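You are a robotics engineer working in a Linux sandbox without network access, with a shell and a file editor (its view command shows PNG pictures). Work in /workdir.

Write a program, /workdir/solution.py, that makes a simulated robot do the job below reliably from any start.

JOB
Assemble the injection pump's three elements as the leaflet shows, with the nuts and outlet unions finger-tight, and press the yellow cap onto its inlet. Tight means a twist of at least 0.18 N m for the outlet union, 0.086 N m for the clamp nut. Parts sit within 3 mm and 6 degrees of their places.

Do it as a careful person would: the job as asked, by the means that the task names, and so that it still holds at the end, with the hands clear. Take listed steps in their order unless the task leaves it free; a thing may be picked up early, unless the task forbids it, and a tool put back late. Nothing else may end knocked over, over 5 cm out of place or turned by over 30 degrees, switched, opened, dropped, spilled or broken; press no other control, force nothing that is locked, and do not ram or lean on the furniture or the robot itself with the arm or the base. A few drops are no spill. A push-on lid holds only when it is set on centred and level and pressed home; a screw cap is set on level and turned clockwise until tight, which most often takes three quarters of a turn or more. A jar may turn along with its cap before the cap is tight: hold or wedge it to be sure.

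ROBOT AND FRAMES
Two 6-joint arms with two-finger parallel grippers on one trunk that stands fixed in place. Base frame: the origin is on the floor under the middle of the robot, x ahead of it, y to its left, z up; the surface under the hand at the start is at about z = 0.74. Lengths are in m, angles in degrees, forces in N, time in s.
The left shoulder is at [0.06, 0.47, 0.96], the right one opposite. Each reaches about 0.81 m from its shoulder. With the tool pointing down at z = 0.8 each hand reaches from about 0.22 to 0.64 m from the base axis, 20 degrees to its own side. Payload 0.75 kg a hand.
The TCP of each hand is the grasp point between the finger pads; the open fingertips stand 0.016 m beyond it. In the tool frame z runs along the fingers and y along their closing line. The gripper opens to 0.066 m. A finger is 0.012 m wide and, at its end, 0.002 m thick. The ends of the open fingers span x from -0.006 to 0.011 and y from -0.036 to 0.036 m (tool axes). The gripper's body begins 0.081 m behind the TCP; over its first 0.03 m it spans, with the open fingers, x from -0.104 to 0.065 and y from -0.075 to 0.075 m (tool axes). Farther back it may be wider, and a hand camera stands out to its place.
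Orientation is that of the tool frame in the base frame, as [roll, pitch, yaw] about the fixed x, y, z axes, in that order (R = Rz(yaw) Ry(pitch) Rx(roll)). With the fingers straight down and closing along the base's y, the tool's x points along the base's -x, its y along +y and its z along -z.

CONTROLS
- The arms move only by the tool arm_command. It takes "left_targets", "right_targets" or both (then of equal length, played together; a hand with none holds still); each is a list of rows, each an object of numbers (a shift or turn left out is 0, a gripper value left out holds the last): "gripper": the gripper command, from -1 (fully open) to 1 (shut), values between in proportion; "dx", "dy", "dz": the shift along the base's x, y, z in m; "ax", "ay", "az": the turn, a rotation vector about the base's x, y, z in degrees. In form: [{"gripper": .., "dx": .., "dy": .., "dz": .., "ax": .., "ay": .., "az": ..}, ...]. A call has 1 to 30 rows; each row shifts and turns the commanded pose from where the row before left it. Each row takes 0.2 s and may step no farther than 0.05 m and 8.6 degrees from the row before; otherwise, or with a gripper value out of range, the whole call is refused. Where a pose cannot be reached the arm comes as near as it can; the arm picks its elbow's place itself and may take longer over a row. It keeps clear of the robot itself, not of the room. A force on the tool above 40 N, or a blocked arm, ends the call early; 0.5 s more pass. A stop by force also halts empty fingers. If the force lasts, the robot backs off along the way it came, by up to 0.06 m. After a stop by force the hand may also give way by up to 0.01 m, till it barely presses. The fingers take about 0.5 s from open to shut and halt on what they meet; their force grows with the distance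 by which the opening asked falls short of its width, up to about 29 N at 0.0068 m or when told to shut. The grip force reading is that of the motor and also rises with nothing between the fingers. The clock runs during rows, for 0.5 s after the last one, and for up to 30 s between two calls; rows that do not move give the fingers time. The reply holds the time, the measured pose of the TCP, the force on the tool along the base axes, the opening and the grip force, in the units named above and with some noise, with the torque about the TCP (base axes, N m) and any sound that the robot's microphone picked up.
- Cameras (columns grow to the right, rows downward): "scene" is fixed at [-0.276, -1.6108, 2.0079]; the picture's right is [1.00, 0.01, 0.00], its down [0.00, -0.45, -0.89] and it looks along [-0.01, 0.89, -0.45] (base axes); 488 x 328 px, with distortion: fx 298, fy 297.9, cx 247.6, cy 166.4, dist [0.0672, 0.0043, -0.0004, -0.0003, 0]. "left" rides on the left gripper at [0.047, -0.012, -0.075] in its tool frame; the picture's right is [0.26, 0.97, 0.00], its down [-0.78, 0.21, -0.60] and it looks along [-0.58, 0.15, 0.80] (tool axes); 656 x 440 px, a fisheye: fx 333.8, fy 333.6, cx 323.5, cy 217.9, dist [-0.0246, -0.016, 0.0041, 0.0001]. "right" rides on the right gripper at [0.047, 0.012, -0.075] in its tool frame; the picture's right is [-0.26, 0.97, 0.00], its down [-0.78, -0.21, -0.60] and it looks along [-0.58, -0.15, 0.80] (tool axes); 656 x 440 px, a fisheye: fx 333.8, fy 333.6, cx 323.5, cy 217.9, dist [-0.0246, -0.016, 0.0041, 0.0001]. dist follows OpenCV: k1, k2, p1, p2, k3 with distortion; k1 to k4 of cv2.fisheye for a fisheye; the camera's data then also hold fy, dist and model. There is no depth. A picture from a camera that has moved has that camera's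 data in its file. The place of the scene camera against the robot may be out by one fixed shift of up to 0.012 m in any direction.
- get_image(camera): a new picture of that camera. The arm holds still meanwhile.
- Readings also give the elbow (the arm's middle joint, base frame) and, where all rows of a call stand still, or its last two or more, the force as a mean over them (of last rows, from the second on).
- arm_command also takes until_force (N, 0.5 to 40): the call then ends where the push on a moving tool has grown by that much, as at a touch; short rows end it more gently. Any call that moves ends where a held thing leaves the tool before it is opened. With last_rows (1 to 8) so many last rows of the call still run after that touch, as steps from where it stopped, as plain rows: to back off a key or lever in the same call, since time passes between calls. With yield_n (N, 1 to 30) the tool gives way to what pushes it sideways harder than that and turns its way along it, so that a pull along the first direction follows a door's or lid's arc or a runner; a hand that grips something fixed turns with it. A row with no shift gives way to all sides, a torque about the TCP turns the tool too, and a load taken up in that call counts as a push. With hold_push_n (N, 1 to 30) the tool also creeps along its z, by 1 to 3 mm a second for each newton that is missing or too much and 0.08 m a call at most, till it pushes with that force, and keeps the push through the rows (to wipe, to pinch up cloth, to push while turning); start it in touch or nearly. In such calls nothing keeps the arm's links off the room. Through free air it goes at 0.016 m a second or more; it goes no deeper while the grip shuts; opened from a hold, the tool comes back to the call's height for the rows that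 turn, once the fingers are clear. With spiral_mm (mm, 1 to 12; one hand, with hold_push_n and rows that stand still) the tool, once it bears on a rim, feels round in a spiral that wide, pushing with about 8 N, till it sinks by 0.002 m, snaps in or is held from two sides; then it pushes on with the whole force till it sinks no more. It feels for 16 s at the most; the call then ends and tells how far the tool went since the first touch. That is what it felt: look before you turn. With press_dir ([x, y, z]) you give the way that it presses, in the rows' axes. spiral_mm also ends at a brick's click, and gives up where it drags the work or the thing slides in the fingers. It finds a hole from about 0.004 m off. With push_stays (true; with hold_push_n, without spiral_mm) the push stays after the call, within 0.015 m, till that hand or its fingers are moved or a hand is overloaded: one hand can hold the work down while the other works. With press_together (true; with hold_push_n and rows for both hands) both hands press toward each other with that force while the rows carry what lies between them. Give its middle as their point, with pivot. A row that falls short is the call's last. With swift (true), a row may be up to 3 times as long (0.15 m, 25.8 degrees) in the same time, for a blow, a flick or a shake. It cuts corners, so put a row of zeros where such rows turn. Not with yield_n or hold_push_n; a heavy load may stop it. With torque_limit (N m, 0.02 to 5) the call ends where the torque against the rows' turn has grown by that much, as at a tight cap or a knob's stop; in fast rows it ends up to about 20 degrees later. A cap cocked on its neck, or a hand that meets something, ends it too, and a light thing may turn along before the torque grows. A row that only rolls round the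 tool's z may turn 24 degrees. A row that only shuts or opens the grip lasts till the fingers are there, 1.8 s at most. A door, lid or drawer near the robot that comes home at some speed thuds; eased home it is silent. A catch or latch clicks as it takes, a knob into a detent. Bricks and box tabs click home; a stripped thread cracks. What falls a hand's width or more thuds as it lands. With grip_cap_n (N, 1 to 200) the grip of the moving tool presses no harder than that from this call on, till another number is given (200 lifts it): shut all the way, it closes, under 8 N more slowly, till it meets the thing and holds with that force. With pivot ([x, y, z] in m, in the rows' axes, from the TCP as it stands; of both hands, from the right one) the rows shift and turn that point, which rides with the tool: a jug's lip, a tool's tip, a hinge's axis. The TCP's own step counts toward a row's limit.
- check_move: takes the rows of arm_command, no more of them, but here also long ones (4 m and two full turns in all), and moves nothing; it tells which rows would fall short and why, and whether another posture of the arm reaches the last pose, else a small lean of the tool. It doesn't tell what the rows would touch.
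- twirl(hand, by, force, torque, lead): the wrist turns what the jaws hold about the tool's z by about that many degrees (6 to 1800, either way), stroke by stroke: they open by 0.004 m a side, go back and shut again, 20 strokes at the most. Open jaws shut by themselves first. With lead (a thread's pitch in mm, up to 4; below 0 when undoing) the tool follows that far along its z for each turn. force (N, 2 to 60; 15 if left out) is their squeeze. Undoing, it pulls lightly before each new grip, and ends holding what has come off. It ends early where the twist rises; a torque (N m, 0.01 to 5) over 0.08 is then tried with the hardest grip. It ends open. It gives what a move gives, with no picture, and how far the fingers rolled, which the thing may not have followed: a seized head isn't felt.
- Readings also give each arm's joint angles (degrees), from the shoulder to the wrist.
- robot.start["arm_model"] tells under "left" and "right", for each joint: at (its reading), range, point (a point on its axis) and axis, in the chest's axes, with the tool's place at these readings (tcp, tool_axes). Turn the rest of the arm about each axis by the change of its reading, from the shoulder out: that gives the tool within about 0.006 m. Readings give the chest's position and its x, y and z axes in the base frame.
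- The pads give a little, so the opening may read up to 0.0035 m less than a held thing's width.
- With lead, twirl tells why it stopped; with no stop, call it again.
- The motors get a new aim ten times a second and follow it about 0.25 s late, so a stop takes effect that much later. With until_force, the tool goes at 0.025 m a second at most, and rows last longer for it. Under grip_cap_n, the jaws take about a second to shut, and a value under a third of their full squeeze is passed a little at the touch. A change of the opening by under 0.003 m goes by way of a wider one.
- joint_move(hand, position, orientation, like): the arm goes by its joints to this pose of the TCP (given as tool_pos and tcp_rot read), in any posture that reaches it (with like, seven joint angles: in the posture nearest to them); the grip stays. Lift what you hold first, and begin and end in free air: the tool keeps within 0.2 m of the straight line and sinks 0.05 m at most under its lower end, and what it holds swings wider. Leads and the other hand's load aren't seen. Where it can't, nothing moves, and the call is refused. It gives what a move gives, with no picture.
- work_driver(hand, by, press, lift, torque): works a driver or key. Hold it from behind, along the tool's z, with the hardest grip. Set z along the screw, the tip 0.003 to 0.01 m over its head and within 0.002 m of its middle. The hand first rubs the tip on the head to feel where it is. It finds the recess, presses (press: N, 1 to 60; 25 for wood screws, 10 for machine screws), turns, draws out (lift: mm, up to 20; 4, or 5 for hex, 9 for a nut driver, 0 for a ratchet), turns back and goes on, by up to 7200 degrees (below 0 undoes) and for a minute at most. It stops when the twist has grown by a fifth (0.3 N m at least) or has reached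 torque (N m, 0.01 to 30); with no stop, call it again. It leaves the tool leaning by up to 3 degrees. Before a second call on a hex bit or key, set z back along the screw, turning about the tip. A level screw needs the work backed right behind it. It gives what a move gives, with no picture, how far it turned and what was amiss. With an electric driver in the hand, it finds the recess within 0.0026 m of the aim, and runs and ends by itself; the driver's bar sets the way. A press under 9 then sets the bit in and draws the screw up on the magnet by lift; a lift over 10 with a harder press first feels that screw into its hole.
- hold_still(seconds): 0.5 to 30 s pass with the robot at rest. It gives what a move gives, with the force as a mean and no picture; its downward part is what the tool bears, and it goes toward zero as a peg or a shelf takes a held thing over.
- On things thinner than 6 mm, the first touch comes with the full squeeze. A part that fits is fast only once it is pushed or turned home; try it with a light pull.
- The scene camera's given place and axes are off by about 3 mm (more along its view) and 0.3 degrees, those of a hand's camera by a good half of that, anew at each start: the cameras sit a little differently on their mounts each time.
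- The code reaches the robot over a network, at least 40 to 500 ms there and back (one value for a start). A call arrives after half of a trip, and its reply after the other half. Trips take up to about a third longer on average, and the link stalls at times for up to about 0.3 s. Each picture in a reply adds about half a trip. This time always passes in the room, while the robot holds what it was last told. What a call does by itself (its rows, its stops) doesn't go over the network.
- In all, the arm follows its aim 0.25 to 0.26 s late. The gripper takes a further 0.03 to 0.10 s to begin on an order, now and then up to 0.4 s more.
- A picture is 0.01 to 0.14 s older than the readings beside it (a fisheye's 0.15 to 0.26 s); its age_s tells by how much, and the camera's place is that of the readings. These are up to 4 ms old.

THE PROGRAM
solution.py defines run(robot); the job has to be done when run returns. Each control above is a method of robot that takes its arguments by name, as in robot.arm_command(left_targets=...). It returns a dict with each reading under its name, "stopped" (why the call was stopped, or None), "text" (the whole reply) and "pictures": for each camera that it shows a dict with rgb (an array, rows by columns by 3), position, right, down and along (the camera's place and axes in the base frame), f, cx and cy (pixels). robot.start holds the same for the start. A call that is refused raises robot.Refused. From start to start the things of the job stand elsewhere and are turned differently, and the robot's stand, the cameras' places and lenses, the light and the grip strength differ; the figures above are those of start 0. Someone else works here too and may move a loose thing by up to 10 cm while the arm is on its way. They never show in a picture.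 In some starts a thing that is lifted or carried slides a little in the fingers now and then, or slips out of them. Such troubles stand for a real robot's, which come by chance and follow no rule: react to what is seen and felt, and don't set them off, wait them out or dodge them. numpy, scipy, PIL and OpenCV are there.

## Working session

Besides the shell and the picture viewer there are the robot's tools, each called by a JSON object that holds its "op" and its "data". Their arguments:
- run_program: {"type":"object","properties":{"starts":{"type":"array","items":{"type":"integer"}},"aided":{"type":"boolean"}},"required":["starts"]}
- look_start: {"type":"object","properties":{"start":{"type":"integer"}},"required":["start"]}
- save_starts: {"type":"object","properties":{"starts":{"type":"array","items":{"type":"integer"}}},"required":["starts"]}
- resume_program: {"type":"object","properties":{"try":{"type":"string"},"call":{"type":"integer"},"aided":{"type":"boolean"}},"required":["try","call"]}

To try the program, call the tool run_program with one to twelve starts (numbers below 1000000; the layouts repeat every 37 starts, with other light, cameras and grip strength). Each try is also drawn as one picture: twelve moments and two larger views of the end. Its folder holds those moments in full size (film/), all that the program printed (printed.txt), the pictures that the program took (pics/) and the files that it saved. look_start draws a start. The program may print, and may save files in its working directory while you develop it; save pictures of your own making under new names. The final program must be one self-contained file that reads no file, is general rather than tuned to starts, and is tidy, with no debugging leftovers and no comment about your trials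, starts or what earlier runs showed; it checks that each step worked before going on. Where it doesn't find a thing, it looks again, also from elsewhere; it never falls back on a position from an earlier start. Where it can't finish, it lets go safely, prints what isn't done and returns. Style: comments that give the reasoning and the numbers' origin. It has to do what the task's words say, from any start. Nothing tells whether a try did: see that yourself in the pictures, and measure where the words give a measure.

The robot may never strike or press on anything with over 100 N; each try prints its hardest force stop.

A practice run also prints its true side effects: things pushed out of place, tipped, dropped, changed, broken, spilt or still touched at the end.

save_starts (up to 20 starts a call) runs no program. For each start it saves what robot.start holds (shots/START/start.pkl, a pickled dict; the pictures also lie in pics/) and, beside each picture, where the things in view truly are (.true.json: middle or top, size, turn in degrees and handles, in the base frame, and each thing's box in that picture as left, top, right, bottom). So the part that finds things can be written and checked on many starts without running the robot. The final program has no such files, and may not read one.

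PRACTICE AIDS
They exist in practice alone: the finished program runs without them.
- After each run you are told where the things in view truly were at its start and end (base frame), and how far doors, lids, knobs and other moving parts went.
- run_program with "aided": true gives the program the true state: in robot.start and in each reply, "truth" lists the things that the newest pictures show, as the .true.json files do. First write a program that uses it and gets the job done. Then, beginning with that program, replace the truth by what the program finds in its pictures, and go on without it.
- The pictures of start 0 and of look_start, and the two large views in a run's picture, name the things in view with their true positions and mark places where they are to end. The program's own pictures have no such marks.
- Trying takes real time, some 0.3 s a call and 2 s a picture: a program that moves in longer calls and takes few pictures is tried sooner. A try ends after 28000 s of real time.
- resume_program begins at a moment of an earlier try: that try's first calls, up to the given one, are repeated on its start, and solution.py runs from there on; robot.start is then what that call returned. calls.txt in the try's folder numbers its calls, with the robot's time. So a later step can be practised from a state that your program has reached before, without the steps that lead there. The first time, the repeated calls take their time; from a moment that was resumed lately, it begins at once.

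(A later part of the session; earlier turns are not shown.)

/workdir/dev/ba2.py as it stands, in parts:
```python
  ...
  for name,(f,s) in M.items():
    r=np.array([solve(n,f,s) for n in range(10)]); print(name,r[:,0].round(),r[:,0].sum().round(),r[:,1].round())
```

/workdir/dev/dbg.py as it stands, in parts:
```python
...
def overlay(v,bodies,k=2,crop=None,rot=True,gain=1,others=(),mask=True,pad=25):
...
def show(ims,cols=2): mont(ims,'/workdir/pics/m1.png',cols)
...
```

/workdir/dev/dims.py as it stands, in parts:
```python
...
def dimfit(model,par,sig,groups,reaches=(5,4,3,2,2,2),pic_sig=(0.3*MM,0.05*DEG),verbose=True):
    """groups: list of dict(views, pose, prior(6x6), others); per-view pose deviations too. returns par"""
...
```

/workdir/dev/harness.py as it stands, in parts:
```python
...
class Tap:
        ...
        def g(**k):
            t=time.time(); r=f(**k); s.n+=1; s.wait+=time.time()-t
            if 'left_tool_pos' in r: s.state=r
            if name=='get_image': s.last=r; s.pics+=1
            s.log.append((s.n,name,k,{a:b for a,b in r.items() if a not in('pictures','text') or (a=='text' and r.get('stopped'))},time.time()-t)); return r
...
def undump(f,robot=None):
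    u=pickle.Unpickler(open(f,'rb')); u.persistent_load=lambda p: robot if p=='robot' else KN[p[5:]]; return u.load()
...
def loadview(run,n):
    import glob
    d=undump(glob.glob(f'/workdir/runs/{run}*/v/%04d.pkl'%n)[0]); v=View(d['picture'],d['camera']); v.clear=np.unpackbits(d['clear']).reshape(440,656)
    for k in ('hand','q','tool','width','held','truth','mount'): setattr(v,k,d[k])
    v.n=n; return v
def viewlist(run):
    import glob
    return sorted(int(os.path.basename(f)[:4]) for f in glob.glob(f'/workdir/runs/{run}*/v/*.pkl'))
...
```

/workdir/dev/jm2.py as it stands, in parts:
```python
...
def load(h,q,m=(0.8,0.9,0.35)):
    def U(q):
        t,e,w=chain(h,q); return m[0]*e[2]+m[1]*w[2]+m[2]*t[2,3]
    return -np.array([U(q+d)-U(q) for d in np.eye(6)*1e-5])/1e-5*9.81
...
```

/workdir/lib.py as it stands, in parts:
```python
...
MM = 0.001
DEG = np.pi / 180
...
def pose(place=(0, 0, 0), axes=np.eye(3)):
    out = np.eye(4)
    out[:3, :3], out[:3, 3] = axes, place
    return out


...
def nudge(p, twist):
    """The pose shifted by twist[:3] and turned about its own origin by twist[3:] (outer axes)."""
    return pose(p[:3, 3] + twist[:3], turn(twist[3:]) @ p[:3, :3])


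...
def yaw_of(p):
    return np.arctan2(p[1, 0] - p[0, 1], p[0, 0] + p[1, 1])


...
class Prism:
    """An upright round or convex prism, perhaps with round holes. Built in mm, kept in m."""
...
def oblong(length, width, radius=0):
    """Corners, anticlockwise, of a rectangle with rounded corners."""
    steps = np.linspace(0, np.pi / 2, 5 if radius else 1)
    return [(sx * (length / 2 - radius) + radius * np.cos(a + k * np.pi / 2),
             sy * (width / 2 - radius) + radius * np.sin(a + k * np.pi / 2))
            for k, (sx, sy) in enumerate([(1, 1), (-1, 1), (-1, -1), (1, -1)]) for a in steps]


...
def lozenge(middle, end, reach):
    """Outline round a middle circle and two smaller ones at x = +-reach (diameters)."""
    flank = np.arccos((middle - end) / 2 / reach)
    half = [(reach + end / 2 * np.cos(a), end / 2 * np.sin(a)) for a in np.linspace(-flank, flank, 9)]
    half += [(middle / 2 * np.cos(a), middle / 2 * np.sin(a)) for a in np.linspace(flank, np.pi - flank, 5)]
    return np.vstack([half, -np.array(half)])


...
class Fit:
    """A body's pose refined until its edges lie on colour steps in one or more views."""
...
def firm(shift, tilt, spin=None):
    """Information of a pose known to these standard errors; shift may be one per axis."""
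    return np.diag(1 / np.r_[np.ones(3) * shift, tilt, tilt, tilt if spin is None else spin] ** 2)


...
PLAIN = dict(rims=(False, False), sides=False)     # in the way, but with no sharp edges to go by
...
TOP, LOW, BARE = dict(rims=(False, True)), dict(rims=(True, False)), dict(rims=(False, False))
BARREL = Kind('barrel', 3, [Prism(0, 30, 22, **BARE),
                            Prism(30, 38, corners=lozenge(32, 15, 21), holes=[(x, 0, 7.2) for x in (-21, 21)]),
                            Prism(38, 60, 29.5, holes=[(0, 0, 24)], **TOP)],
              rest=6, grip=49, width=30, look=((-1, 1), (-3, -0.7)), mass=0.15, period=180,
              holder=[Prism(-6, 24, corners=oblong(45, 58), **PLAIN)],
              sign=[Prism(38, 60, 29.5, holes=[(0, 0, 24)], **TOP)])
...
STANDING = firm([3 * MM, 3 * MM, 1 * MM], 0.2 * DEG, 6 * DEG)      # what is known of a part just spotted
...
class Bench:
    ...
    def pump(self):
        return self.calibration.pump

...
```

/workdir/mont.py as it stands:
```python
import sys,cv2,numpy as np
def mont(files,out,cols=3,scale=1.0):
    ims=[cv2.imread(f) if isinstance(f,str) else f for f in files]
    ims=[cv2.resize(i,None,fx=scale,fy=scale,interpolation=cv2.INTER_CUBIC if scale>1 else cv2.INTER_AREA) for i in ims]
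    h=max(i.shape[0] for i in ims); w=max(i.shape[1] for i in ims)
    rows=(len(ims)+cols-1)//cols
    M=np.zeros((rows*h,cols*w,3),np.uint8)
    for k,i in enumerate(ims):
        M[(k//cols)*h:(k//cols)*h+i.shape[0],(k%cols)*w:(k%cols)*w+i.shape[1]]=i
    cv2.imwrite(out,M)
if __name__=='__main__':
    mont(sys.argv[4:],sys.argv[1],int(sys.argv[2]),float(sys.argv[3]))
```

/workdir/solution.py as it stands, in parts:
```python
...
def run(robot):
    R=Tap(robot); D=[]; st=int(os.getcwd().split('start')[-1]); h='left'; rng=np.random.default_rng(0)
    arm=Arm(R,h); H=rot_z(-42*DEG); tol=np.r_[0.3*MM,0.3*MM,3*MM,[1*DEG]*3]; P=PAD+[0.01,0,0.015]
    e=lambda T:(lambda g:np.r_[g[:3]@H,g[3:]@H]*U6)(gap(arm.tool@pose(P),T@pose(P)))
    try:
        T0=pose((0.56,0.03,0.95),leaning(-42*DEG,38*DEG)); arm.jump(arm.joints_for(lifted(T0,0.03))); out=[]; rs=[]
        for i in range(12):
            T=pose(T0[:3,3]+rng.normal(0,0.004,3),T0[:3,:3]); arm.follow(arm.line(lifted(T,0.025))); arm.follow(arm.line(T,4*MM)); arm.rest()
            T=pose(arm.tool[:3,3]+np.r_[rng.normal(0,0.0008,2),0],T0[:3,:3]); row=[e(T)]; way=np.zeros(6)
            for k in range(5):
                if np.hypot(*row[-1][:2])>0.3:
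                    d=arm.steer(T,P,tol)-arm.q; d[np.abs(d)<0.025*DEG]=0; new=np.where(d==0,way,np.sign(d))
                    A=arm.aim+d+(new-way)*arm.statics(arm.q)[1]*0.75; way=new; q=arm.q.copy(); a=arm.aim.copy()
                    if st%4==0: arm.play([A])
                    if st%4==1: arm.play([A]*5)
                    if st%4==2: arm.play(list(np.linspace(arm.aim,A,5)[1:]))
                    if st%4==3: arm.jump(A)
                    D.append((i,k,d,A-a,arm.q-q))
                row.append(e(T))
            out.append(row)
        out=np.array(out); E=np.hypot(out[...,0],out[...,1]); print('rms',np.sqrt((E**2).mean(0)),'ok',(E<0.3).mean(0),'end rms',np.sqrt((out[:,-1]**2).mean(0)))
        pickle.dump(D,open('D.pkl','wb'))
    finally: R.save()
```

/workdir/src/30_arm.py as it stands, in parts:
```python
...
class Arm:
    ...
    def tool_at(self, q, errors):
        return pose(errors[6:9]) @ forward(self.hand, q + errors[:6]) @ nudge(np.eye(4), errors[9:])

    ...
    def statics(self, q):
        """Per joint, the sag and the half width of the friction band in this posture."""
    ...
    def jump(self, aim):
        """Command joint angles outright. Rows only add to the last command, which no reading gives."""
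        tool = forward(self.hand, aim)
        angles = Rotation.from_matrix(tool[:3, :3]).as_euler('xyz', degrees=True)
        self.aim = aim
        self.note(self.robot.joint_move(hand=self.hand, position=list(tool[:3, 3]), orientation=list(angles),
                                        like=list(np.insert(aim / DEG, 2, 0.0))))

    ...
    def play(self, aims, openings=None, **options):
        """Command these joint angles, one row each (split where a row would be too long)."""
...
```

{"op": "run_program", "data": {"starts": [0,1,2,3]}}

```text
start 0: the program ran to its end; ended at 124 s after 83 calls; force stops 0; side effects: none; picture: runs/020_start0/film.png
truly, at the start (base frame, m): flanged barrel middle [0.65, 0.363, 0.776], turned -90.0 degrees; valve seat middle [0.453, 0.29, 0.751], turned -72.0 degrees; delivery valve middle [0.495, 0.353, 0.759], turned -90.0 degrees; delivery spring middle [0.498, -0.182, 0.755], turned -103.0 degrees; flanged barrel middle [0.65, 0.305, 0.776], turned -90.0 degrees; valve seat middle [0.529, 0.255, 0.751], turned -97.0 degrees; delivery valve middle [0.495, 0.295, 0.759], turned -90.0 degrees; delivery spring middle [0.495, -0.239, 0.755], turned -89.0 degrees; flanged barrel middle [0.65, 0.247, 0.776], turned -90.0 degrees; valve seat middle [0.443, 0.117, 0.751], turned -79.0 degrees; delivery valve middle [0.495, 0.237, 0.759], turned -90.0 degrees; delivery spring middle [0.503, -0.289, 0.755], turned -84.0 degrees; clamp plate middle [0.65, -0.28, 0.759], turned -90.0 degrees; outlet union middle [0.676, -0.125, 0.769], turned -80.0 degrees; outlet union middle [0.575, -0.222, 0.769], turned -90.0 degrees; outlet union middle [0.578, -0.331, 0.769], turned -101.0 degrees
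truly, at the end (base frame, m): flanged barrel middle [0.65, 0.363, 0.776], turned -90.0 degrees; valve seat middle [0.453, 0.29, 0.751], turned -72.0 degrees; delivery valve middle [0.495, 0.353, 0.759], turned -90.0 degrees; delivery spring middle [0.498, -0.182, 0.755], turned -103.0 degrees; flanged barrel middle [0.65, 0.305, 0.776], turned -90.0 degrees; valve seat middle [0.529, 0.255, 0.751], turned -97.0 degrees; delivery valve middle [0.495, 0.295, 0.759], turned -90.0 degrees; delivery spring middle [0.495, -0.239, 0.755], turned -89.0 degrees; flanged barrel middle [0.65, 0.247, 0.776], turned -90.0 degrees; valve seat middle [0.443, 0.117, 0.751], turned -79.0 degrees; delivery valve middle [0.495, 0.237, 0.759], turned -90.0 degrees; delivery spring middle [0.503, -0.289, 0.755], turned -84.0 degrees; clamp plate middle [0.65, -0.28, 0.759], turned -90.0 degrees; outlet union middle [0.676, -0.125, 0.769], turned -80.0 degrees; outlet union middle [0.575, -0.222, 0.769], turned -90.0 degrees; outlet union middle [0.578, -0.331, 0.769], turned -101.0 degrees
rms [1.04 1.   1.11 1.21 1.04 1.29] ok [0.08 0.17 0.25 0.33 0.33 0.42] end rms [1.09 0.69 1.23 0.26 0.37 0.24]
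wall 222 (robot 221) calls 83 pics 0

start 1: the program ran to its end; ended at 156 s after 85 calls; force stops 0; side effects: none; picture: runs/020_start1/film.png
truly, at the start (base frame, m): flanged barrel middle [0.65, 0.363, 0.776], turned -90.0 degrees; valve seat middle [0.551, 0.361, 0.751], turned -93.0 degrees; delivery valve middle [0.495, 0.353, 0.759], turned -90.0 degrees; delivery spring middle [0.488, -0.183, 0.755], turned -84.0 degrees; flanged barrel middle [0.65, 0.305, 0.776], turned -90.0 degrees; valve seat middle [0.443, 0.211, 0.751], turned -110.0 degrees; delivery valve middle [0.495, 0.295, 0.759], turned -90.0 degrees; delivery spring middle [0.503, -0.245, 0.755], turned -83.0 degrees; flanged barrel middle [0.65, 0.247, 0.776], turned -90.0 degrees; valve seat middle [0.564, 0.237, 0.751], turned -118.0 degrees; delivery valve middle [0.495, 0.237, 0.759], turned -90.0 degrees; delivery spring middle [0.491, -0.3, 0.755], turned -83.0 degrees; clamp plate middle [0.65, -0.28, 0.759], turned -90.0 degrees; outlet union middle [0.582, -0.195, 0.769], turned -71.0 degrees; outlet union middle [0.594, -0.276, 0.769], turned -83.0 degrees; outlet union middle [0.569, -0.329, 0.769], turned -93.0 degrees
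truly, at the end (base frame, m): flanged barrel middle [0.65, 0.363, 0.776], turned -90.0 degrees; valve seat middle [0.551, 0.361, 0.751], turned -93.0 degrees; delivery valve middle [0.495, 0.353, 0.759], turned -90.0 degrees; delivery spring middle [0.488, -0.183, 0.755], turned -84.0 degrees; flanged barrel middle [0.65, 0.305, 0.776], turned -90.0 degrees; valve seat middle [0.443, 0.211, 0.751], turned -110.0 degrees; delivery valve middle [0.495, 0.295, 0.759], turned -90.0 degrees; delivery spring middle [0.503, -0.245, 0.755], turned -83.0 degrees; flanged barrel middle [0.65, 0.247, 0.776], turned -90.0 degrees; valve seat middle [0.564, 0.237, 0.751], turned -118.0 degrees; delivery valve middle [0.495, 0.237, 0.759], turned -90.0 degrees; delivery spring middle [0.491, -0.3, 0.755], turned -83.0 degrees; clamp plate middle [0.65, -0.28, 0.759], turned -90.0 degrees; outlet union middle [0.582, -0.195, 0.769], turned -71.0 degrees; outlet union middle [0.594, -0.276, 0.769], turned -83.0 degrees; outlet union middle [0.569, -0.329, 0.769], turned -93.0 degrees
rms [1.01 0.68 1.12 1.17 1.05 0.9 ] ok [0.   0.08 0.25 0.25 0.42 0.42] end rms [0.65 0.62 1.68 0.24 0.25 0.33]
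wall 273 (robot 272) calls 85 pics 0

start 2: the program ran to its end; ended at 146 s after 82 calls; force stops 0; side effects: none; picture: runs/020_start2/film.png
truly, at the start (base frame, m): flanged barrel middle [0.65, 0.363, 0.776], turned -90.0 degrees; delivery valve middle [0.495, 0.353, 0.759], turned -90.0 degrees; delivery spring middle [0.487, -0.206, 0.755], turned -89.0 degrees; flanged barrel middle [0.65, 0.305, 0.776], turned -90.0 degrees; delivery valve middle [0.495, 0.295, 0.759], turned -90.0 degrees; delivery spring middle [0.501, -0.259, 0.755], turned -94.0 degrees; flanged barrel middle [0.65, 0.247, 0.776], turned -90.0 degrees; valve seat middle [0.545, 0.208, 0.751], turned -97.0 degrees; delivery valve middle [0.495, 0.237, 0.759], turned -90.0 degrees; delivery spring middle [0.492, -0.296, 0.755], turned -97.0 degrees; clamp plate middle [0.65, -0.28, 0.759], turned -90.0 degrees; outlet union middle [0.443, -0.076, 0.769], turned -74.0 degrees; outlet union middle [0.595, -0.205, 0.769], turned -71.0 degrees; outlet union middle [0.465, -0.359, 0.769], turned -87.0 degrees; clamp nut middle [0.552, -0.295, 0.746], turned -115.0 degrees
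truly, at the end (base frame, m): flanged barrel middle [0.65, 0.363, 0.776], turned -90.0 degrees; delivery valve middle [0.495, 0.353, 0.759], turned -90.0 degrees; delivery spring middle [0.487, -0.206, 0.755], turned -89.0 degrees; flanged barrel middle [0.65, 0.305, 0.776], turned -90.0 degrees; delivery valve middle [0.495, 0.295, 0.759], turned -90.0 degrees; delivery spring middle [0.501, -0.259, 0.755], turned -94.0 degrees; flanged barrel middle [0.65, 0.247, 0.776], turned -90.0 degrees; valve seat middle [0.545, 0.208, 0.751], turned -97.0 degrees; delivery valve middle [0.495, 0.237, 0.759], turned -90.0 degrees; delivery spring middle [0.492, -0.296, 0.755], turned -97.0 degrees; clamp plate middle [0.65, -0.28, 0.759], turned -90.0 degrees; outlet union middle [0.443, -0.076, 0.769], turned -74.0 degrees; outlet union middle [0.595, -0.205, 0.769], turned -71.0 degrees; outlet union middle [0.465, -0.359, 0.769], turned -87.0 degrees; clamp nut middle [0.552, -0.295, 0.746], turned -115.0 degrees; leaflet middle [0.882, -0.064, 0.873], turned -84.0 degrees
rms [1.02 0.97 1.19 0.96 1.1  1.2 ] ok [0.   0.25 0.33 0.33 0.33 0.5 ] end rms [1.07 0.54 1.64 0.26 0.37 0.22]
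wall 255 (robot 254) calls 82 pics 0

start 3: the program ran to its end; ended at 111 s after 92 calls; force stops 0; side effects: none; picture: runs/020_start3/film.png
truly, at the start (base frame, m): flanged barrel middle [0.65, 0.363, 0.776], turned -90.0 degrees; valve seat middle [0.443, 0.368, 0.751], turned -72.0 degrees; delivery spring middle [0.497, -0.22, 0.755], turned -89.0 degrees; flanged barrel middle [0.65, 0.305, 0.776], turned -90.0 degrees; valve seat middle [0.547, 0.335, 0.751], turned -101.0 degrees; delivery valve middle [0.495, 0.295, 0.759], turned -90.0 degrees; delivery spring middle [0.494, -0.272, 0.755], turned -96.0 degrees; flanged barrel middle [0.65, 0.247, 0.776], turned -90.0 degrees; valve seat middle [0.559, 0.26, 0.751], turned -123.0 degrees; delivery spring middle [0.495, -0.308, 0.755], turned -90.0 degrees; clamp plate middle [0.65, -0.28, 0.759], turned -90.0 degrees; outlet union middle [0.448, -0.084, 0.769], turned -75.0 degrees; outlet union middle [0.561, -0.241, 0.769], turned -113.0 degrees; outlet union middle [0.575, -0.317, 0.769], turned -64.0 degrees; clamp nut middle [0.455, -0.359, 0.746], turned -54.0 degrees; dust cap middle [0.598, 0.463, 0.748], turned -100.0 degrees
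truly, at the end (base frame, m): flanged barrel middle [0.65, 0.363, 0.776], turned -90.0 degrees; valve seat middle [0.443, 0.368, 0.751], turned -72.0 degrees; delivery spring middle [0.497, -0.22, 0.755], turned -89.0 degrees; flanged barrel middle [0.65, 0.305, 0.776], turned -90.0 degrees; valve seat middle [0.547, 0.335, 0.751], turned -101.0 degrees; delivery valve middle [0.495, 0.295, 0.759], turned -90.0 degrees; delivery spring middle [0.494, -0.272, 0.755], turned -96.0 degrees; flanged barrel middle [0.65, 0.247, 0.776], turned -90.0 degrees; valve seat middle [0.559, 0.26, 0.751], turned -123.0 degrees; delivery valve middle [0.495, 0.237, 0.759], turned -90.0 degrees; delivery spring middle [0.495, -0.308, 0.755], turned -90.0 degrees; clamp plate middle [0.65, -0.28, 0.759], turned -90.0 degrees; outlet union middle [0.448, -0.084, 0.769], turned -75.0 degrees; outlet union middle [0.561, -0.241, 0.769], turned -113.0 degrees; outlet union middle [0.575, -0.317, 0.769], turned -64.0 degrees; clamp nut middle [0.455, -0.359, 0.746], turned -54.0 degrees
rms [1.02 0.92 1.05 1.23 1.08 0.89] ok [0.   0.   0.08 0.17 0.17 0.25] end rms [0.68 0.57 0.96 0.22 0.28 0.22]
wall 202 (robot 201) calls 92 pics 0
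```

```bash
cd /workdir && python3 - <<'EOF'
import sys; sys.path[:0]=['/workdir','/workdir/dev']
from dbg import *
for st in (1,3):
    D=pickle.load(open(f'runs/020_start{st}/D.pkl','rb'))
    for i,k,d,da,dq in D[:22]: print(i,k,'want',d/DEG,'daim',da/DEG,'got',dq/DEG)
    print()
EOF
```

```text
0 0 want [ 0.    0.    0.    0.07 -0.11 -0.1 ] daim [ 0.    0.    0.    0.22 -0.26 -0.26] got [ 0.01  0.   -0.08 -0.09  0.04  0.04]
0 1 want [ 0.    0.    0.    0.13 -0.06 -0.11] daim [ 0.    0.    0.    0.13 -0.06 -0.11] got [ 0.01 -0.01 -0.06  0.13 -0.44 -0.  ]
0 2 want [ 0.    0.    0.   -0.06  0.46 -0.06] daim [ 0.    0.    0.   -0.36  0.76 -0.06] got [ 0.02  0.03 -0.1   0.08  1.09 -0.55]
0 3 want [ 0.    0.    0.   -0.22 -0.52  0.55] daim [ 0.    0.    0.   -0.22 -0.82  0.87] got [-0.02 -0.04 -0.03 -0.11 -0.73  1.09]
0 4 want [ 0.    0.    0.    0.    0.25 -0.62] daim [ 0.    0.    0.    0.    0.55 -0.93] got [ 0.   -0.03  0.03  0.    0.41 -1.28]
1 0 want [ 0.    0.    0.    0.36 -0.11  0.2 ] daim [ 0.    0.    0.    0.51 -0.26  0.36] got [ 0.   -0.01 -0.01  0.19  0.    0.59]
1 1 want [ 0.    0.    0.    0.16 -0.1  -0.38] daim [ 0.    0.    0.    0.16 -0.1  -0.69] got [ 0.01  0.   -0.01  0.12 -0.03 -0.49]
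2 0 want [ 0.    0.    0.    0.29 -0.14 -0.03] daim [ 0.    0.    0.    0.44 -0.29 -0.19] got [ 0.01 -0.01 -0.01  0.53  0.    0.01]
2 1 want [ 0.    0.    0.   -0.3  -0.13  0.  ] daim [ 0.    0.    0.   -0.6  -0.13  0.  ] got [-0.    0.01 -0.02 -0.49 -0.43 -0.02]
2 2 want [0.   0.   0.   0.19 0.33 0.03] daim [0.   0.   0.   0.49 0.63 0.35] got [ 0.01 -0.03  0.12  0.66  0.42 -0.09]
2 3 want [ 0.    0.    0.   -0.49 -0.23  0.15] daim [ 0.    0.    0.   -0.79 -0.53  0.15] got [ 0.01 -0.   -0.22 -0.77  0.09 -0.04]
2 4 want [ 0.    0.    0.    0.22 -0.05  0.24] daim [ 0.    0.    0.    0.52 -0.05  0.24] got [-0.03 -0.   -0.01  0.18 -0.33  0.36]
3 0 want [ 0.    0.    0.   -0.28  0.06  0.24] daim [ 0.    0.    0.   -0.43  0.21  0.4 ] got [ 0.01 -0.04  0.09 -0.06 -0.11  0.02]
3 1 want [ 0.    0.    0.   -0.27  0.07  0.26] daim [ 0.    0.    0.   -0.27  0.07  0.26] got [ 0.01  0.03 -0.11 -0.9   0.38  0.8 ]
3 2 want [ 0.    0.    0.    0.59 -0.18 -0.5 ] daim [ 0.    0.    0.    0.89 -0.48 -0.82] got [ 0.   -0.03 -0.08  0.82 -0.2  -0.59]
3 3 want [ 0.    0.    0.   -0.24  0.13  0.09] daim [ 0.    0.    0.   -0.54  0.43  0.41] got [ 0.01 -0.02  0.03 -0.24  0.02  0.1 ]
4 0 want [ 0.    0.    0.   -0.22  0.06  0.16] daim [ 0.    0.    0.   -0.37  0.21  0.32] got [-0.01 -0.03  0.08  0.   -0.24 -0.  ]
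4 1 want [ 0.    0.    0.   -0.19  0.21  0.13] daim [ 0.    0.    0.   -0.19  0.21  0.13] got [ 0.01 -0.01 -0.02 -0.    0.57  0.  ]
4 2 want [ 0.    0.    0.   -0.21 -0.33  0.15] daim [ 0.    0.    0.   -0.21 -0.63  0.15] got [-0.01  0.03 -0.09 -0.94 -0.18  0.68]
4 3 want [ 0.    0.    0.    0.78 -0.05 -0.57] daim [ 0.    0.    0.    1.08 -0.05 -0.89] got [-0.   -0.   -0.13  1.   -0.1  -0.67]
4 4 want [ 0.    0.    0.   -0.21  0.2   0.09] daim [ 0.    0.    0.   -0.51  0.5   0.41] got [ 0.01 -0.02  0.1  -0.    0.31 -0.04]
5 0 want [ 0.    0.    0.    0.04  0.11 -0.07] daim [ 0.    0.    0.    0.19  0.26 -0.23] got [ 0.02  0.01 -0.12  0.1   0.29  0.06]

0 0 want [ 0.    0.    0.    0.1  -0.08  0.27] daim [ 0.    0.    0.    0.25 -0.23  0.43] got [-0.   -0.01 -0.    0.    0.    0.52]
0 1 want [ 0.    0.    0.    0.1  -0.08 -0.25] daim [ 0.    0.    0.    0.1  -0.08 -0.57] got [-0.02  0.01 -0.01  0.21 -0.01 -0.53]
1 0 want [ 0.    0.    0.    0.4  -0.05 -0.07] daim [ 0.    0.    0.    0.55 -0.2  -0.22] got [ 0.01 -0.01 -0.01  0.67  0.01 -0.04]
1 1 want [ 0.    0.    0.   -0.3  -0.05  0.  ] daim [ 0.    0.    0.   -0.6  -0.05  0.  ] got [-0.02 -0.02  0.02 -0.8   0.01  0.04]
1 2 want [ 0.    0.    0.    0.57 -0.07 -0.11] daim [ 0.    0.    0.    0.87 -0.07 -0.11] got [ 0.    0.02 -0.03  0.58 -0.01 -0.01]
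2 0 want [ 0.    0.    0.    0.28 -0.25 -0.28] daim [ 0.    0.    0.    0.43 -0.4  -0.44] got [ 0.02 -0.02  0.07  0.71 -0.42 -0.86]
2 1 want [ 0.    0.    0.   -0.53  0.09  0.67] daim [ 0.    0.    0.   -0.83  0.39  0.98] got [-0.03  0.01 -0.05 -0.83  0.28  0.99]
2 2 want [ 0.    0.    0.    0.43 -0.14 -0.43] daim [ 0.    0.    0.    0.73 -0.44 -0.74] got [ 0.02 -0.04  0.04  0.01 -0.24  0.09]
2 3 want [ 0.    0.    0.    0.33  0.06 -0.45] daim [ 0.    0.    0.    0.33  0.36 -0.45] got [-0.    0.02 -0.01  0.72  0.05 -0.65]
2 4 want [ 0.    0.    0.   -0.37  0.    0.19] daim [ 0.    0.    0.   -0.67  0.    0.5 ] got [-0.01 -0.01  0.02 -0.4   0.01 -0.02]
3 0 want [ 0.    0.    0.   -0.29  0.04  0.51] daim [ 0.    0.    0.   -0.44  0.19  0.67] got [-0.   -0.02  0.04 -0.   -0.    0.4 ]
3 1 want [ 0.    0.    0.   -0.29  0.    0.11] daim [ 0.    0.    0.   -0.29  0.    0.11] got [-0.01  0.   -0.08 -0.28  0.3   0.01]
3 2 want [ 0.    0.    0.    0.04 -0.21  0.06] daim [ 0.    0.    0.    0.34 -0.51  0.06] got [ 0.01  0.01 -0.03 -0.08 -0.31  0.52]
3 3 want [ 0.    0.    0.    0.08  0.13 -0.42] daim [ 0.    0.    0.    0.08  0.43 -0.74] got [ 0.01  0.   -0.01  0.   -0.   -0.44]
3 4 want [0.   0.   0.   0.05 0.15 0.04] daim [0.   0.   0.   0.05 0.15 0.35] got [-0.   -0.01 -0.    0.    0.   -0.  ]
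4 0 want [ 0.    0.    0.   -0.25  0.05  0.27] daim [ 0.    0.    0.   -0.4   0.2   0.43] got [-0.   -0.01  0.01  0.   -0.1  -0.  ]
4 1 want [ 0.    0.    0.   -0.24  0.13  0.25] daim [ 0.    0.    0.   -0.24  0.13  0.25] got [-0.02 -0.   -0.01 -0.4   0.5   0.5 ]
4 2 want [ 0.    0.    0.    0.27 -0.35 -0.34] daim [ 0.    0.    0.    0.57 -0.65 -0.65] got [-0.   -0.04  0.01  0.69 -0.27 -0.68]
4 3 want [ 0.    0.    0.   -0.4  -0.08  0.32] daim [ 0.    0.    0.   -0.7  -0.08  0.64] got [ 0.01  0.02 -0.02 -0.84 -0.42  0.66]
4 4 want [ 0.    0.    0.    0.39  0.37 -0.29] daim [ 0.    0.    0.    0.69  0.67 -0.61] got [-0.01 -0.02  0.02  0.42  0.62 -0.49]
5 0 want [ 0.    0.    0.    0.    0.11 -0.1 ] daim [ 0.    0.    0.    0.    0.26 -0.26] got [-0.01 -0.01  0.18 -0.    0.27 -0.04]
5 1 want [ 0.    0.    0.    0.06 -0.37 -0.1 ] daim [ 0.    0.    0.    0.21 -0.67 -0.1 ] got [-0.   -0.   -0.14 -0.09 -0.31 -0.01]
```

```bash
cd /workdir && python3 - <<'EOF'
s=open('solution.py').read()
a=s.index("                    if st%4==0"); b=s.index("                    D.append")
s=s[:a]+'''                    sag,band=arm.statics(arm.q); Ab=arm.q+d-sag+np.sign(d)*band*0.3
                    if st%4==0: arm.play([Ab])
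                    if st%4==1: arm.play(list(np.linspace(arm.aim,Ab,26)[1:]))
                    if st%4==2: arm.play(list(np.linspace(arm.aim,A,26)[1:]))
                    if st%4==3: arm.jump(Ab)
'''+s[b:]
s=s.replace("range(12)","range(10)").replace("0.3:","0.35:").replace("E<0.3","E<0.35")
open('solution.py','w').write(s)
EOF
```

```text
(no output)
```

{"op": "run_program", "data": {"starts": [0,1,2,3]}}

```text
start 0: the program ran to its end; ended at 105 s after 71 calls; force stops 0; side effects: none; picture: runs/021_start0/film.png
truly, at the start (base frame, m): flanged barrel middle [0.65, 0.363, 0.776], turned -90.0 degrees; valve seat middle [0.453, 0.29, 0.751], turned -72.0 degrees; delivery valve middle [0.495, 0.353, 0.759], turned -90.0 degrees; delivery spring middle [0.498, -0.182, 0.755], turned -103.0 degrees; flanged barrel middle [0.65, 0.305, 0.776], turned -90.0 degrees; valve seat middle [0.529, 0.255, 0.751], turned -97.0 degrees; delivery valve middle [0.495, 0.295, 0.759], turned -90.0 degrees; delivery spring middle [0.495, -0.239, 0.755], turned -89.0 degrees; flanged barrel middle [0.65, 0.247, 0.776], turned -90.0 degrees; valve seat middle [0.443, 0.117, 0.751], turned -79.0 degrees; delivery valve middle [0.495, 0.237, 0.759], turned -90.0 degrees; delivery spring middle [0.503, -0.289, 0.755], turned -84.0 degrees; clamp plate middle [0.65, -0.28, 0.759], turned -90.0 degrees; outlet union middle [0.676, -0.125, 0.769], turned -80.0 degrees; outlet union middle [0.575, -0.222, 0.769], turned -90.0 degrees; outlet union middle [0.578, -0.331, 0.769], turned -101.0 degrees
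truly, at the end (base frame, m): flanged barrel middle [0.65, 0.363, 0.776], turned -90.0 degrees; valve seat middle [0.453, 0.29, 0.751], turned -72.0 degrees; delivery valve middle [0.495, 0.353, 0.759], turned -90.0 degrees; delivery spring middle [0.498, -0.182, 0.755], turned -103.0 degrees; flanged barrel middle [0.65, 0.305, 0.776], turned -90.0 degrees; valve seat middle [0.529, 0.255, 0.751], turned -97.0 degrees; delivery valve middle [0.495, 0.295, 0.759], turned -90.0 degrees; delivery spring middle [0.495, -0.239, 0.755], turned -89.0 degrees; flanged barrel middle [0.65, 0.247, 0.776], turned -90.0 degrees; valve seat middle [0.443, 0.117, 0.751], turned -79.0 degrees; delivery valve middle [0.495, 0.237, 0.759], turned -90.0 degrees; delivery spring middle [0.503, -0.289, 0.755], turned -84.0 degrees; clamp plate middle [0.65, -0.28, 0.759], turned -90.0 degrees; outlet union middle [0.676, -0.125, 0.769], turned -80.0 degrees; outlet union middle [0.575, -0.222, 0.769], turned -90.0 degrees; outlet union middle [0.578, -0.331, 0.769], turned -101.0 degrees
rms [1.   0.88 0.7  0.67 0.6  0.57] ok [0.1 0.1 0.2 0.2 0.4 0.4] end rms [0.24 0.51 0.9  0.16 0.26 0.11]
wall 172 (robot 171) calls 71 pics 0

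start 1: the program ran to its end; ended at 245 s after 63 calls; force stops 0; side effects: none; picture: runs/021_start1/film.png
truly, at the start (base frame, m): flanged barrel middle [0.65, 0.363, 0.776], turned -90.0 degrees; valve seat middle [0.551, 0.361, 0.751], turned -93.0 degrees; delivery valve middle [0.495, 0.353, 0.759], turned -90.0 degrees; delivery spring middle [0.488, -0.183, 0.755], turned -84.0 degrees; flanged barrel middle [0.65, 0.305, 0.776], turned -90.0 degrees; valve seat middle [0.443, 0.211, 0.751], turned -110.0 degrees; delivery valve middle [0.495, 0.295, 0.759], turned -90.0 degrees; delivery spring middle [0.503, -0.245, 0.755], turned -83.0 degrees; flanged barrel middle [0.65, 0.247, 0.776], turned -90.0 degrees; valve seat middle [0.564, 0.237, 0.751], turned -118.0 degrees; delivery valve middle [0.495, 0.237, 0.759], turned -90.0 degrees; delivery spring middle [0.491, -0.3, 0.755], turned -83.0 degrees; clamp plate middle [0.65, -0.28, 0.759], turned -90.0 degrees; outlet union middle [0.582, -0.195, 0.769], turned -71.0 degrees; outlet union middle [0.594, -0.276, 0.769], turned -83.0 degrees; outlet union middle [0.569, -0.329, 0.769], turned -93.0 degrees
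truly, at the end (base frame, m): flanged barrel middle [0.65, 0.363, 0.776], turned -90.0 degrees; valve seat middle [0.551, 0.361, 0.751], turned -93.0 degrees; delivery valve middle [0.495, 0.353, 0.759], turned -90.0 degrees; delivery spring middle [0.488, -0.183, 0.755], turned -84.0 degrees; flanged barrel middle [0.65, 0.305, 0.776], turned -90.0 degrees; valve seat middle [0.443, 0.211, 0.751], turned -110.0 degrees; delivery valve middle [0.495, 0.295, 0.759], turned -90.0 degrees; delivery spring middle [0.503, -0.245, 0.755], turned -83.0 degrees; flanged barrel middle [0.65, 0.247, 0.776], turned -90.0 degrees; valve seat middle [0.564, 0.237, 0.751], turned -118.0 degrees; delivery valve middle [0.495, 0.237, 0.759], turned -90.0 degrees; delivery spring middle [0.491, -0.3, 0.755], turned -83.0 degrees; clamp plate middle [0.65, -0.28, 0.759], turned -90.0 degrees; outlet union middle [0.582, -0.195, 0.769], turned -71.0 degrees; outlet union middle [0.594, -0.276, 0.769], turned -83.0 degrees; outlet union middle [0.569, -0.329, 0.769], turned -93.0 degrees
rms [0.99 0.65 0.68 0.81 0.69 0.75] ok [0.1 0.4 0.4 0.4 0.5 0.5] end rms [0.33 0.67 1.91 0.2  0.23 0.15]
wall 394 (robot 392) calls 63 pics 0

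start 2: the program ran to its end; ended at 290 s after 70 calls; force stops 0; side effects: none; picture: runs/021_start2/film.png
truly, at the start (base frame, m): flanged barrel middle [0.65, 0.363, 0.776], turned -90.0 degrees; delivery valve middle [0.495, 0.353, 0.759], turned -90.0 degrees; delivery spring middle [0.487, -0.206, 0.755], turned -89.0 degrees; flanged barrel middle [0.65, 0.305, 0.776], turned -90.0 degrees; delivery valve middle [0.495, 0.295, 0.759], turned -90.0 degrees; delivery spring middle [0.501, -0.259, 0.755], turned -94.0 degrees; flanged barrel middle [0.65, 0.247, 0.776], turned -90.0 degrees; valve seat middle [0.545, 0.208, 0.751], turned -97.0 degrees; delivery valve middle [0.495, 0.237, 0.759], turned -90.0 degrees; delivery spring middle [0.492, -0.296, 0.755], turned -97.0 degrees; clamp plate middle [0.65, -0.28, 0.759], turned -90.0 degrees; outlet union middle [0.443, -0.076, 0.769], turned -74.0 degrees; outlet union middle [0.595, -0.205, 0.769], turned -71.0 degrees; outlet union middle [0.465, -0.359, 0.769], turned -87.0 degrees; clamp nut middle [0.552, -0.295, 0.746], turned -115.0 degrees
truly, at the end (base frame, m): flanged barrel middle [0.65, 0.363, 0.776], turned -90.0 degrees; delivery valve middle [0.495, 0.353, 0.759], turned -90.0 degrees; delivery spring middle [0.487, -0.206, 0.755], turned -89.0 degrees; flanged barrel middle [0.65, 0.305, 0.776], turned -90.0 degrees; delivery valve middle [0.495, 0.295, 0.759], turned -90.0 degrees; delivery spring middle [0.501, -0.259, 0.755], turned -94.0 degrees; flanged barrel middle [0.65, 0.247, 0.776], turned -90.0 degrees; valve seat middle [0.545, 0.208, 0.751], turned -97.0 degrees; delivery valve middle [0.495, 0.237, 0.759], turned -90.0 degrees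; delivery spring middle [0.492, -0.296, 0.755], turned -97.0 degrees; clamp plate middle [0.65, -0.28, 0.759], turned -90.0 degrees; outlet union middle [0.443, -0.076, 0.769], turned -74.0 degrees; outlet union middle [0.595, -0.205, 0.769], turned -71.0 degrees; outlet union middle [0.465, -0.359, 0.769], turned -87.0 degrees; clamp nut middle [0.552, -0.295, 0.746], turned -115.0 degrees; leaflet middle [0.882, -0.064, 0.873], turned -84.0 degrees
rms [1.04 0.72 1.45 1.26 1.5  1.84] ok [0.1 0.2 0.2 0.3 0.3 0.3] end rms [0.88 1.62 2.09 0.16 0.38 0.23]
wall 477 (robot 475) calls 70 pics 0

start 3: the program ran to its end; ended at 95 s after 79 calls; force stops 0; side effects: none; picture: runs/021_start3/film.png
truly, at the start (base frame, m): flanged barrel middle [0.65, 0.363, 0.776], turned -90.0 degrees; valve seat middle [0.443, 0.368, 0.751], turned -72.0 degrees; delivery spring middle [0.497, -0.22, 0.755], turned -89.0 degrees; flanged barrel middle [0.65, 0.305, 0.776], turned -90.0 degrees; valve seat middle [0.547, 0.335, 0.751], turned -101.0 degrees; delivery valve middle [0.495, 0.295, 0.759], turned -90.0 degrees; delivery spring middle [0.494, -0.272, 0.755], turned -96.0 degrees; flanged barrel middle [0.65, 0.247, 0.776], turned -90.0 degrees; valve seat middle [0.559, 0.26, 0.751], turned -123.0 degrees; delivery spring middle [0.495, -0.308, 0.755], turned -90.0 degrees; clamp plate middle [0.65, -0.28, 0.759], turned -90.0 degrees; outlet union middle [0.448, -0.084, 0.769], turned -75.0 degrees; outlet union middle [0.561, -0.241, 0.769], turned -113.0 degrees; outlet union middle [0.575, -0.317, 0.769], turned -64.0 degrees; clamp nut middle [0.455, -0.359, 0.746], turned -54.0 degrees; dust cap middle [0.598, 0.463, 0.748], turned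 -100.0 degrees
truly, at the end (base frame, m): flanged barrel middle [0.65, 0.363, 0.776], turned -90.0 degrees; valve seat middle [0.443, 0.368, 0.751], turned -72.0 degrees; delivery spring middle [0.497, -0.22, 0.755], turned -89.0 degrees; flanged barrel middle [0.65, 0.305, 0.776], turned -90.0 degrees; valve seat middle [0.547, 0.335, 0.751], turned -101.0 degrees; delivery valve middle [0.495, 0.295, 0.759], turned -90.0 degrees; delivery spring middle [0.494, -0.272, 0.755], turned -96.0 degrees; flanged barrel middle [0.65, 0.247, 0.776], turned -90.0 degrees; valve seat middle [0.559, 0.26, 0.751], turned -123.0 degrees; delivery valve middle [0.495, 0.237, 0.759], turned -90.0 degrees; delivery spring middle [0.495, -0.308, 0.755], turned -90.0 degrees; clamp plate middle [0.65, -0.28, 0.759], turned -90.0 degrees; outlet union middle [0.448, -0.084, 0.769], turned -75.0 degrees; outlet union middle [0.561, -0.241, 0.769], turned -113.0 degrees; outlet union middle [0.575, -0.317, 0.769], turned -64.0 degrees; clamp nut middle [0.455, -0.359, 0.746], turned -54.0 degrees
rms [1.03 1.09 0.96 0.84 0.79 0.76] ok [0.  0.  0.  0.1 0.1 0.2] end rms [0.46 0.6  1.1  0.14 0.21 0.15]
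wall 155 (robot 154) calls 79 pics 0
```

```bash
cd /workdir
cat dev/dims.py; python3 - <<'EOF'
import sys; sys.path[:0]=['/workdir','/workdir/dev']
from harness import *
from dbg import *
n,B=undump('runs/010_start0/ck_survey.pkl'); part=min((p for p in B.loose if p.kind is BARREL),key=lambda p:p.pose[1,3])
vs=[loadview('012',78),loadview('012',85)]
f=Fit(vs,BARREL.shape+BARREL.holder,part.pose,STANDING); print(f.match,f.pose[:3,3])
show([overlay(v,[(BARREL.shape+BARREL.holder,f.pose)],k,'auto',gain=1.8) for v,k in zip(vs,(5,3.6))],2)
EOF
```

```text
from dbg import *
from scipy.spatial import cKDTree
def dimfit(model,par,sig,groups,reaches=(5,4,3,2,2,2),pic_sig=(0.3*MM,0.05*DEG),verbose=True):
    """groups: list of dict(views, pose, prior(6x6), others); per-view pose deviations too. returns par"""
    names=list(par); x=np.array([par[k] for k in names],float); x0=x.copy(); n=len(x)
    sg=np.array([sig.get(k,sig.get('*')) if k in sig or '*' in sig else 1.5 for k in names],float)
    for g in groups: g.setdefault('dev',[np.zeros(6) for v in g['views']]); g.setdefault('p0',g['pose']); g.setdefault('bleed',[0.]*len(g['views']))
    for reach in reaches:
        M=model(**dict(zip(names,x))); Ms=[model(**dict(zip(names,x+1e-3*np.eye(n)[k]))) for k in range(n)]
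        data=[]
        for gi,g in enumerate(groups):
            for vi,v in enumerate(g['views']):
                T=nudge(g['pose'],g['dev'][vi]); pts,pix,nor=edge_rows(v,M,T,g.get('others',()))
                if len(pts)<8: continue
                R=pixel_rates(v,pts,nor,T[:3,3]); eye=apply(inverse(T),v.camera[:3,3]); sp=3.0*np.linalg.norm(eye)/v.focal[0]
                D=np.zeros((len(pts),n))
                for k in range(n):
                    a=apply(T,np.vstack([p[0] for pr in Ms[k] for p in pr.edges(eye,sp)])); d,j=cKDTree(a).query(pts)
                    D[:,k]=((a[j]-pts)*R[:,:3]).sum(1)/1e-3*(d<5e-6)
                data.append((gi,vi,R,D,*v.steps(pix,nor,reach)))
        G=len(groups); N=n+6*G+7*len(data); st=np.zeros(N)
        for spread in np.geomspace(0.6*reach,max(0.55,0.2*reach),5):
            H=np.zeros((N,N)); b=np.zeros(N); H[range(n),range(n)]=1/sg**2; b[:n]=(x0-x)/sg**2; ms=[]
            for gi,g in enumerate(groups):
                s=slice(n+6*gi,n+6*gi+6); H[s,s]+=g['prior']; b[s]-=g['prior']@gap(g['pose'],g['p0'])
            for k,(gi,vi,R,D,off,con,side) in enumerate(data):
                g=groups[gi]; o=n+6*G+7*k; idx=np.r_[0:n,n+6*gi:n+6*gi+6,o:o+7]
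                mis=off+st[o+6]*side-(np.c_[D,R,R]@st[idx[:-1]])[:,None]; w=firmness(con)/(1+(mis/spread)**2)**2; be=np.arange(len(R)),w.argmax(1)
                A=np.c_[D,R,R,-side[be]]; H[np.ix_(idx,idx)]+=A.T@(A*w[be][:,None]); b[idx]+=A.T@(w[be]*off[be])
                W=firm(*pic_sig); H[o:o+6,o:o+6]+=W; b[o:o+6]-=W@g['dev'][vi]; H[o+6,o+6]+=1/0.3**2
                ms.append((firmness(con)*np.exp(-0.5*(mis/0.8)**2)).max(1).mean())
            st=np.linalg.solve(H,b)
        x+=st[:n]
        for gi,g in enumerate(groups): g['pose']=nudge(g['pose'],st[n+6*gi:n+6*gi+6])
        for k,(gi,vi,*_) in enumerate(data): groups[gi]['dev'][vi]=groups[gi]['dev'][vi]+st[n+6*G+7*k:n+6*G+7*k+6]
    sd=np.sqrt(np.diag(np.linalg.inv(H)))[:n]
    if verbose: print(' '.join('%s=%.2f(%.2f)'%t for t in zip(names,x,sd)),'| match %.3f bleed %.2f views %d'%(np.mean(ms),np.mean(st[n+6*G+6::7]),len(data)))
    return dict(zip(names,x))
0.3074273658569284 [0.66 0.26 0.75]
```

View /workdir/pics/m1.png

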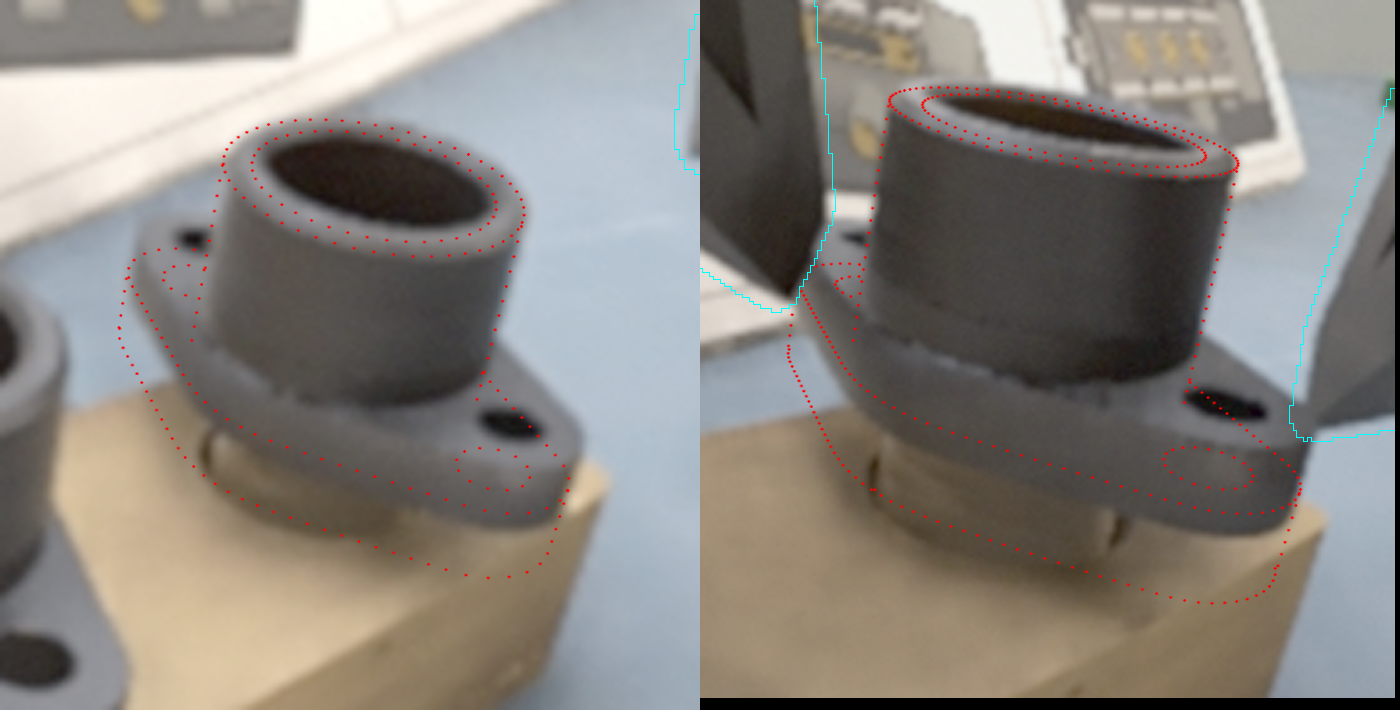

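```bash
cd /workdir && cat > dev/t20.py <<'EOF'
import sys; sys.path[:0]=['/workdir','/workdir/dev']
from harness import *
from dims import *
n,B=undump('runs/010_start0/ck_survey.pkl'); parts=sorted((p for p in B.loose if p.kind is BARREL),key=lambda p:p.pose[1,3])
vs=[loadview('012',78),loadview('012',85)]
sv=[loadview('010_start0',n) for n in viewlist('010_start0')]; sv=[v for v in sv if v.hand=='left']
for v in sv: a=B.arms['left']; v.camera=a.tool_at(v.q,a.errors)@a.mount
def model(f0,f1,mid,end,reach,hx,hd,D,bore,top):
    return [Prism(0,f0,22,**BARE),Prism(f0,f1,corners=lozenge(mid,end,reach),holes=[(x,0,hd) for x in (-hx,hx)]),Prism(f1,top,D,holes=[(0,0,bore)],**TOP),Prism(-6,24,corners=oblong(45,58),**PLAIN)]
G=[dict(views=[v for v in sv if np.linalg.norm(v.camera[:3,3]-p.pose[:3,3])<0.3]+(vs if i==0 else vs[:1] if i==1 else []),pose=p.pose,prior=firm([3*MM,3*MM,0.5*MM],0.2*DEG,3*DEG)) for i,p in enumerate(parts)]
par=dimfit(model,dict(f0=36,f1=44,mid=32,end=15,reach=21,hx=21,hd=7.2,D=30,bore=23,top=60),{'top':0.05,'*':1.5},G)
print([(g['pose'][:3,3]*1000,yaw_of(g['pose'])/DEG) for g in G],yaw_of(B.pump)/DEG,B.pump[:3,3]*1000)
show([overlay(v,[(model(**par),nudge(G[0]['pose'],G[0]['dev'][i-2]))],k,'auto',gain=1.8) for i,(v,k) in enumerate(zip(vs,(5,3.6)))],2)
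EOF
python3 dev/t20.py
```

```text
f0=35.06(0.20) f1=42.91(0.13) mid=31.89(0.26) end=15.04(0.36) reach=21.09(0.25) hx=21.20(0.18) hd=6.81(0.20) D=30.03(0.19) bore=22.32(0.23) top=60.00(0.05) | match 0.644 bleed 0.23 views 3
[(array([655.65, 256.64, 746.2 ]), np.float64(0.8263744503635232)), (array([654.85, 314.78, 745.66]), np.float64(0.5839087901828621)), (array([653.44, 373.34, 745.56]), np.float64(2.032771263407451))] 0.5526623322357327 [572.43  39.82 863.1 ]
```

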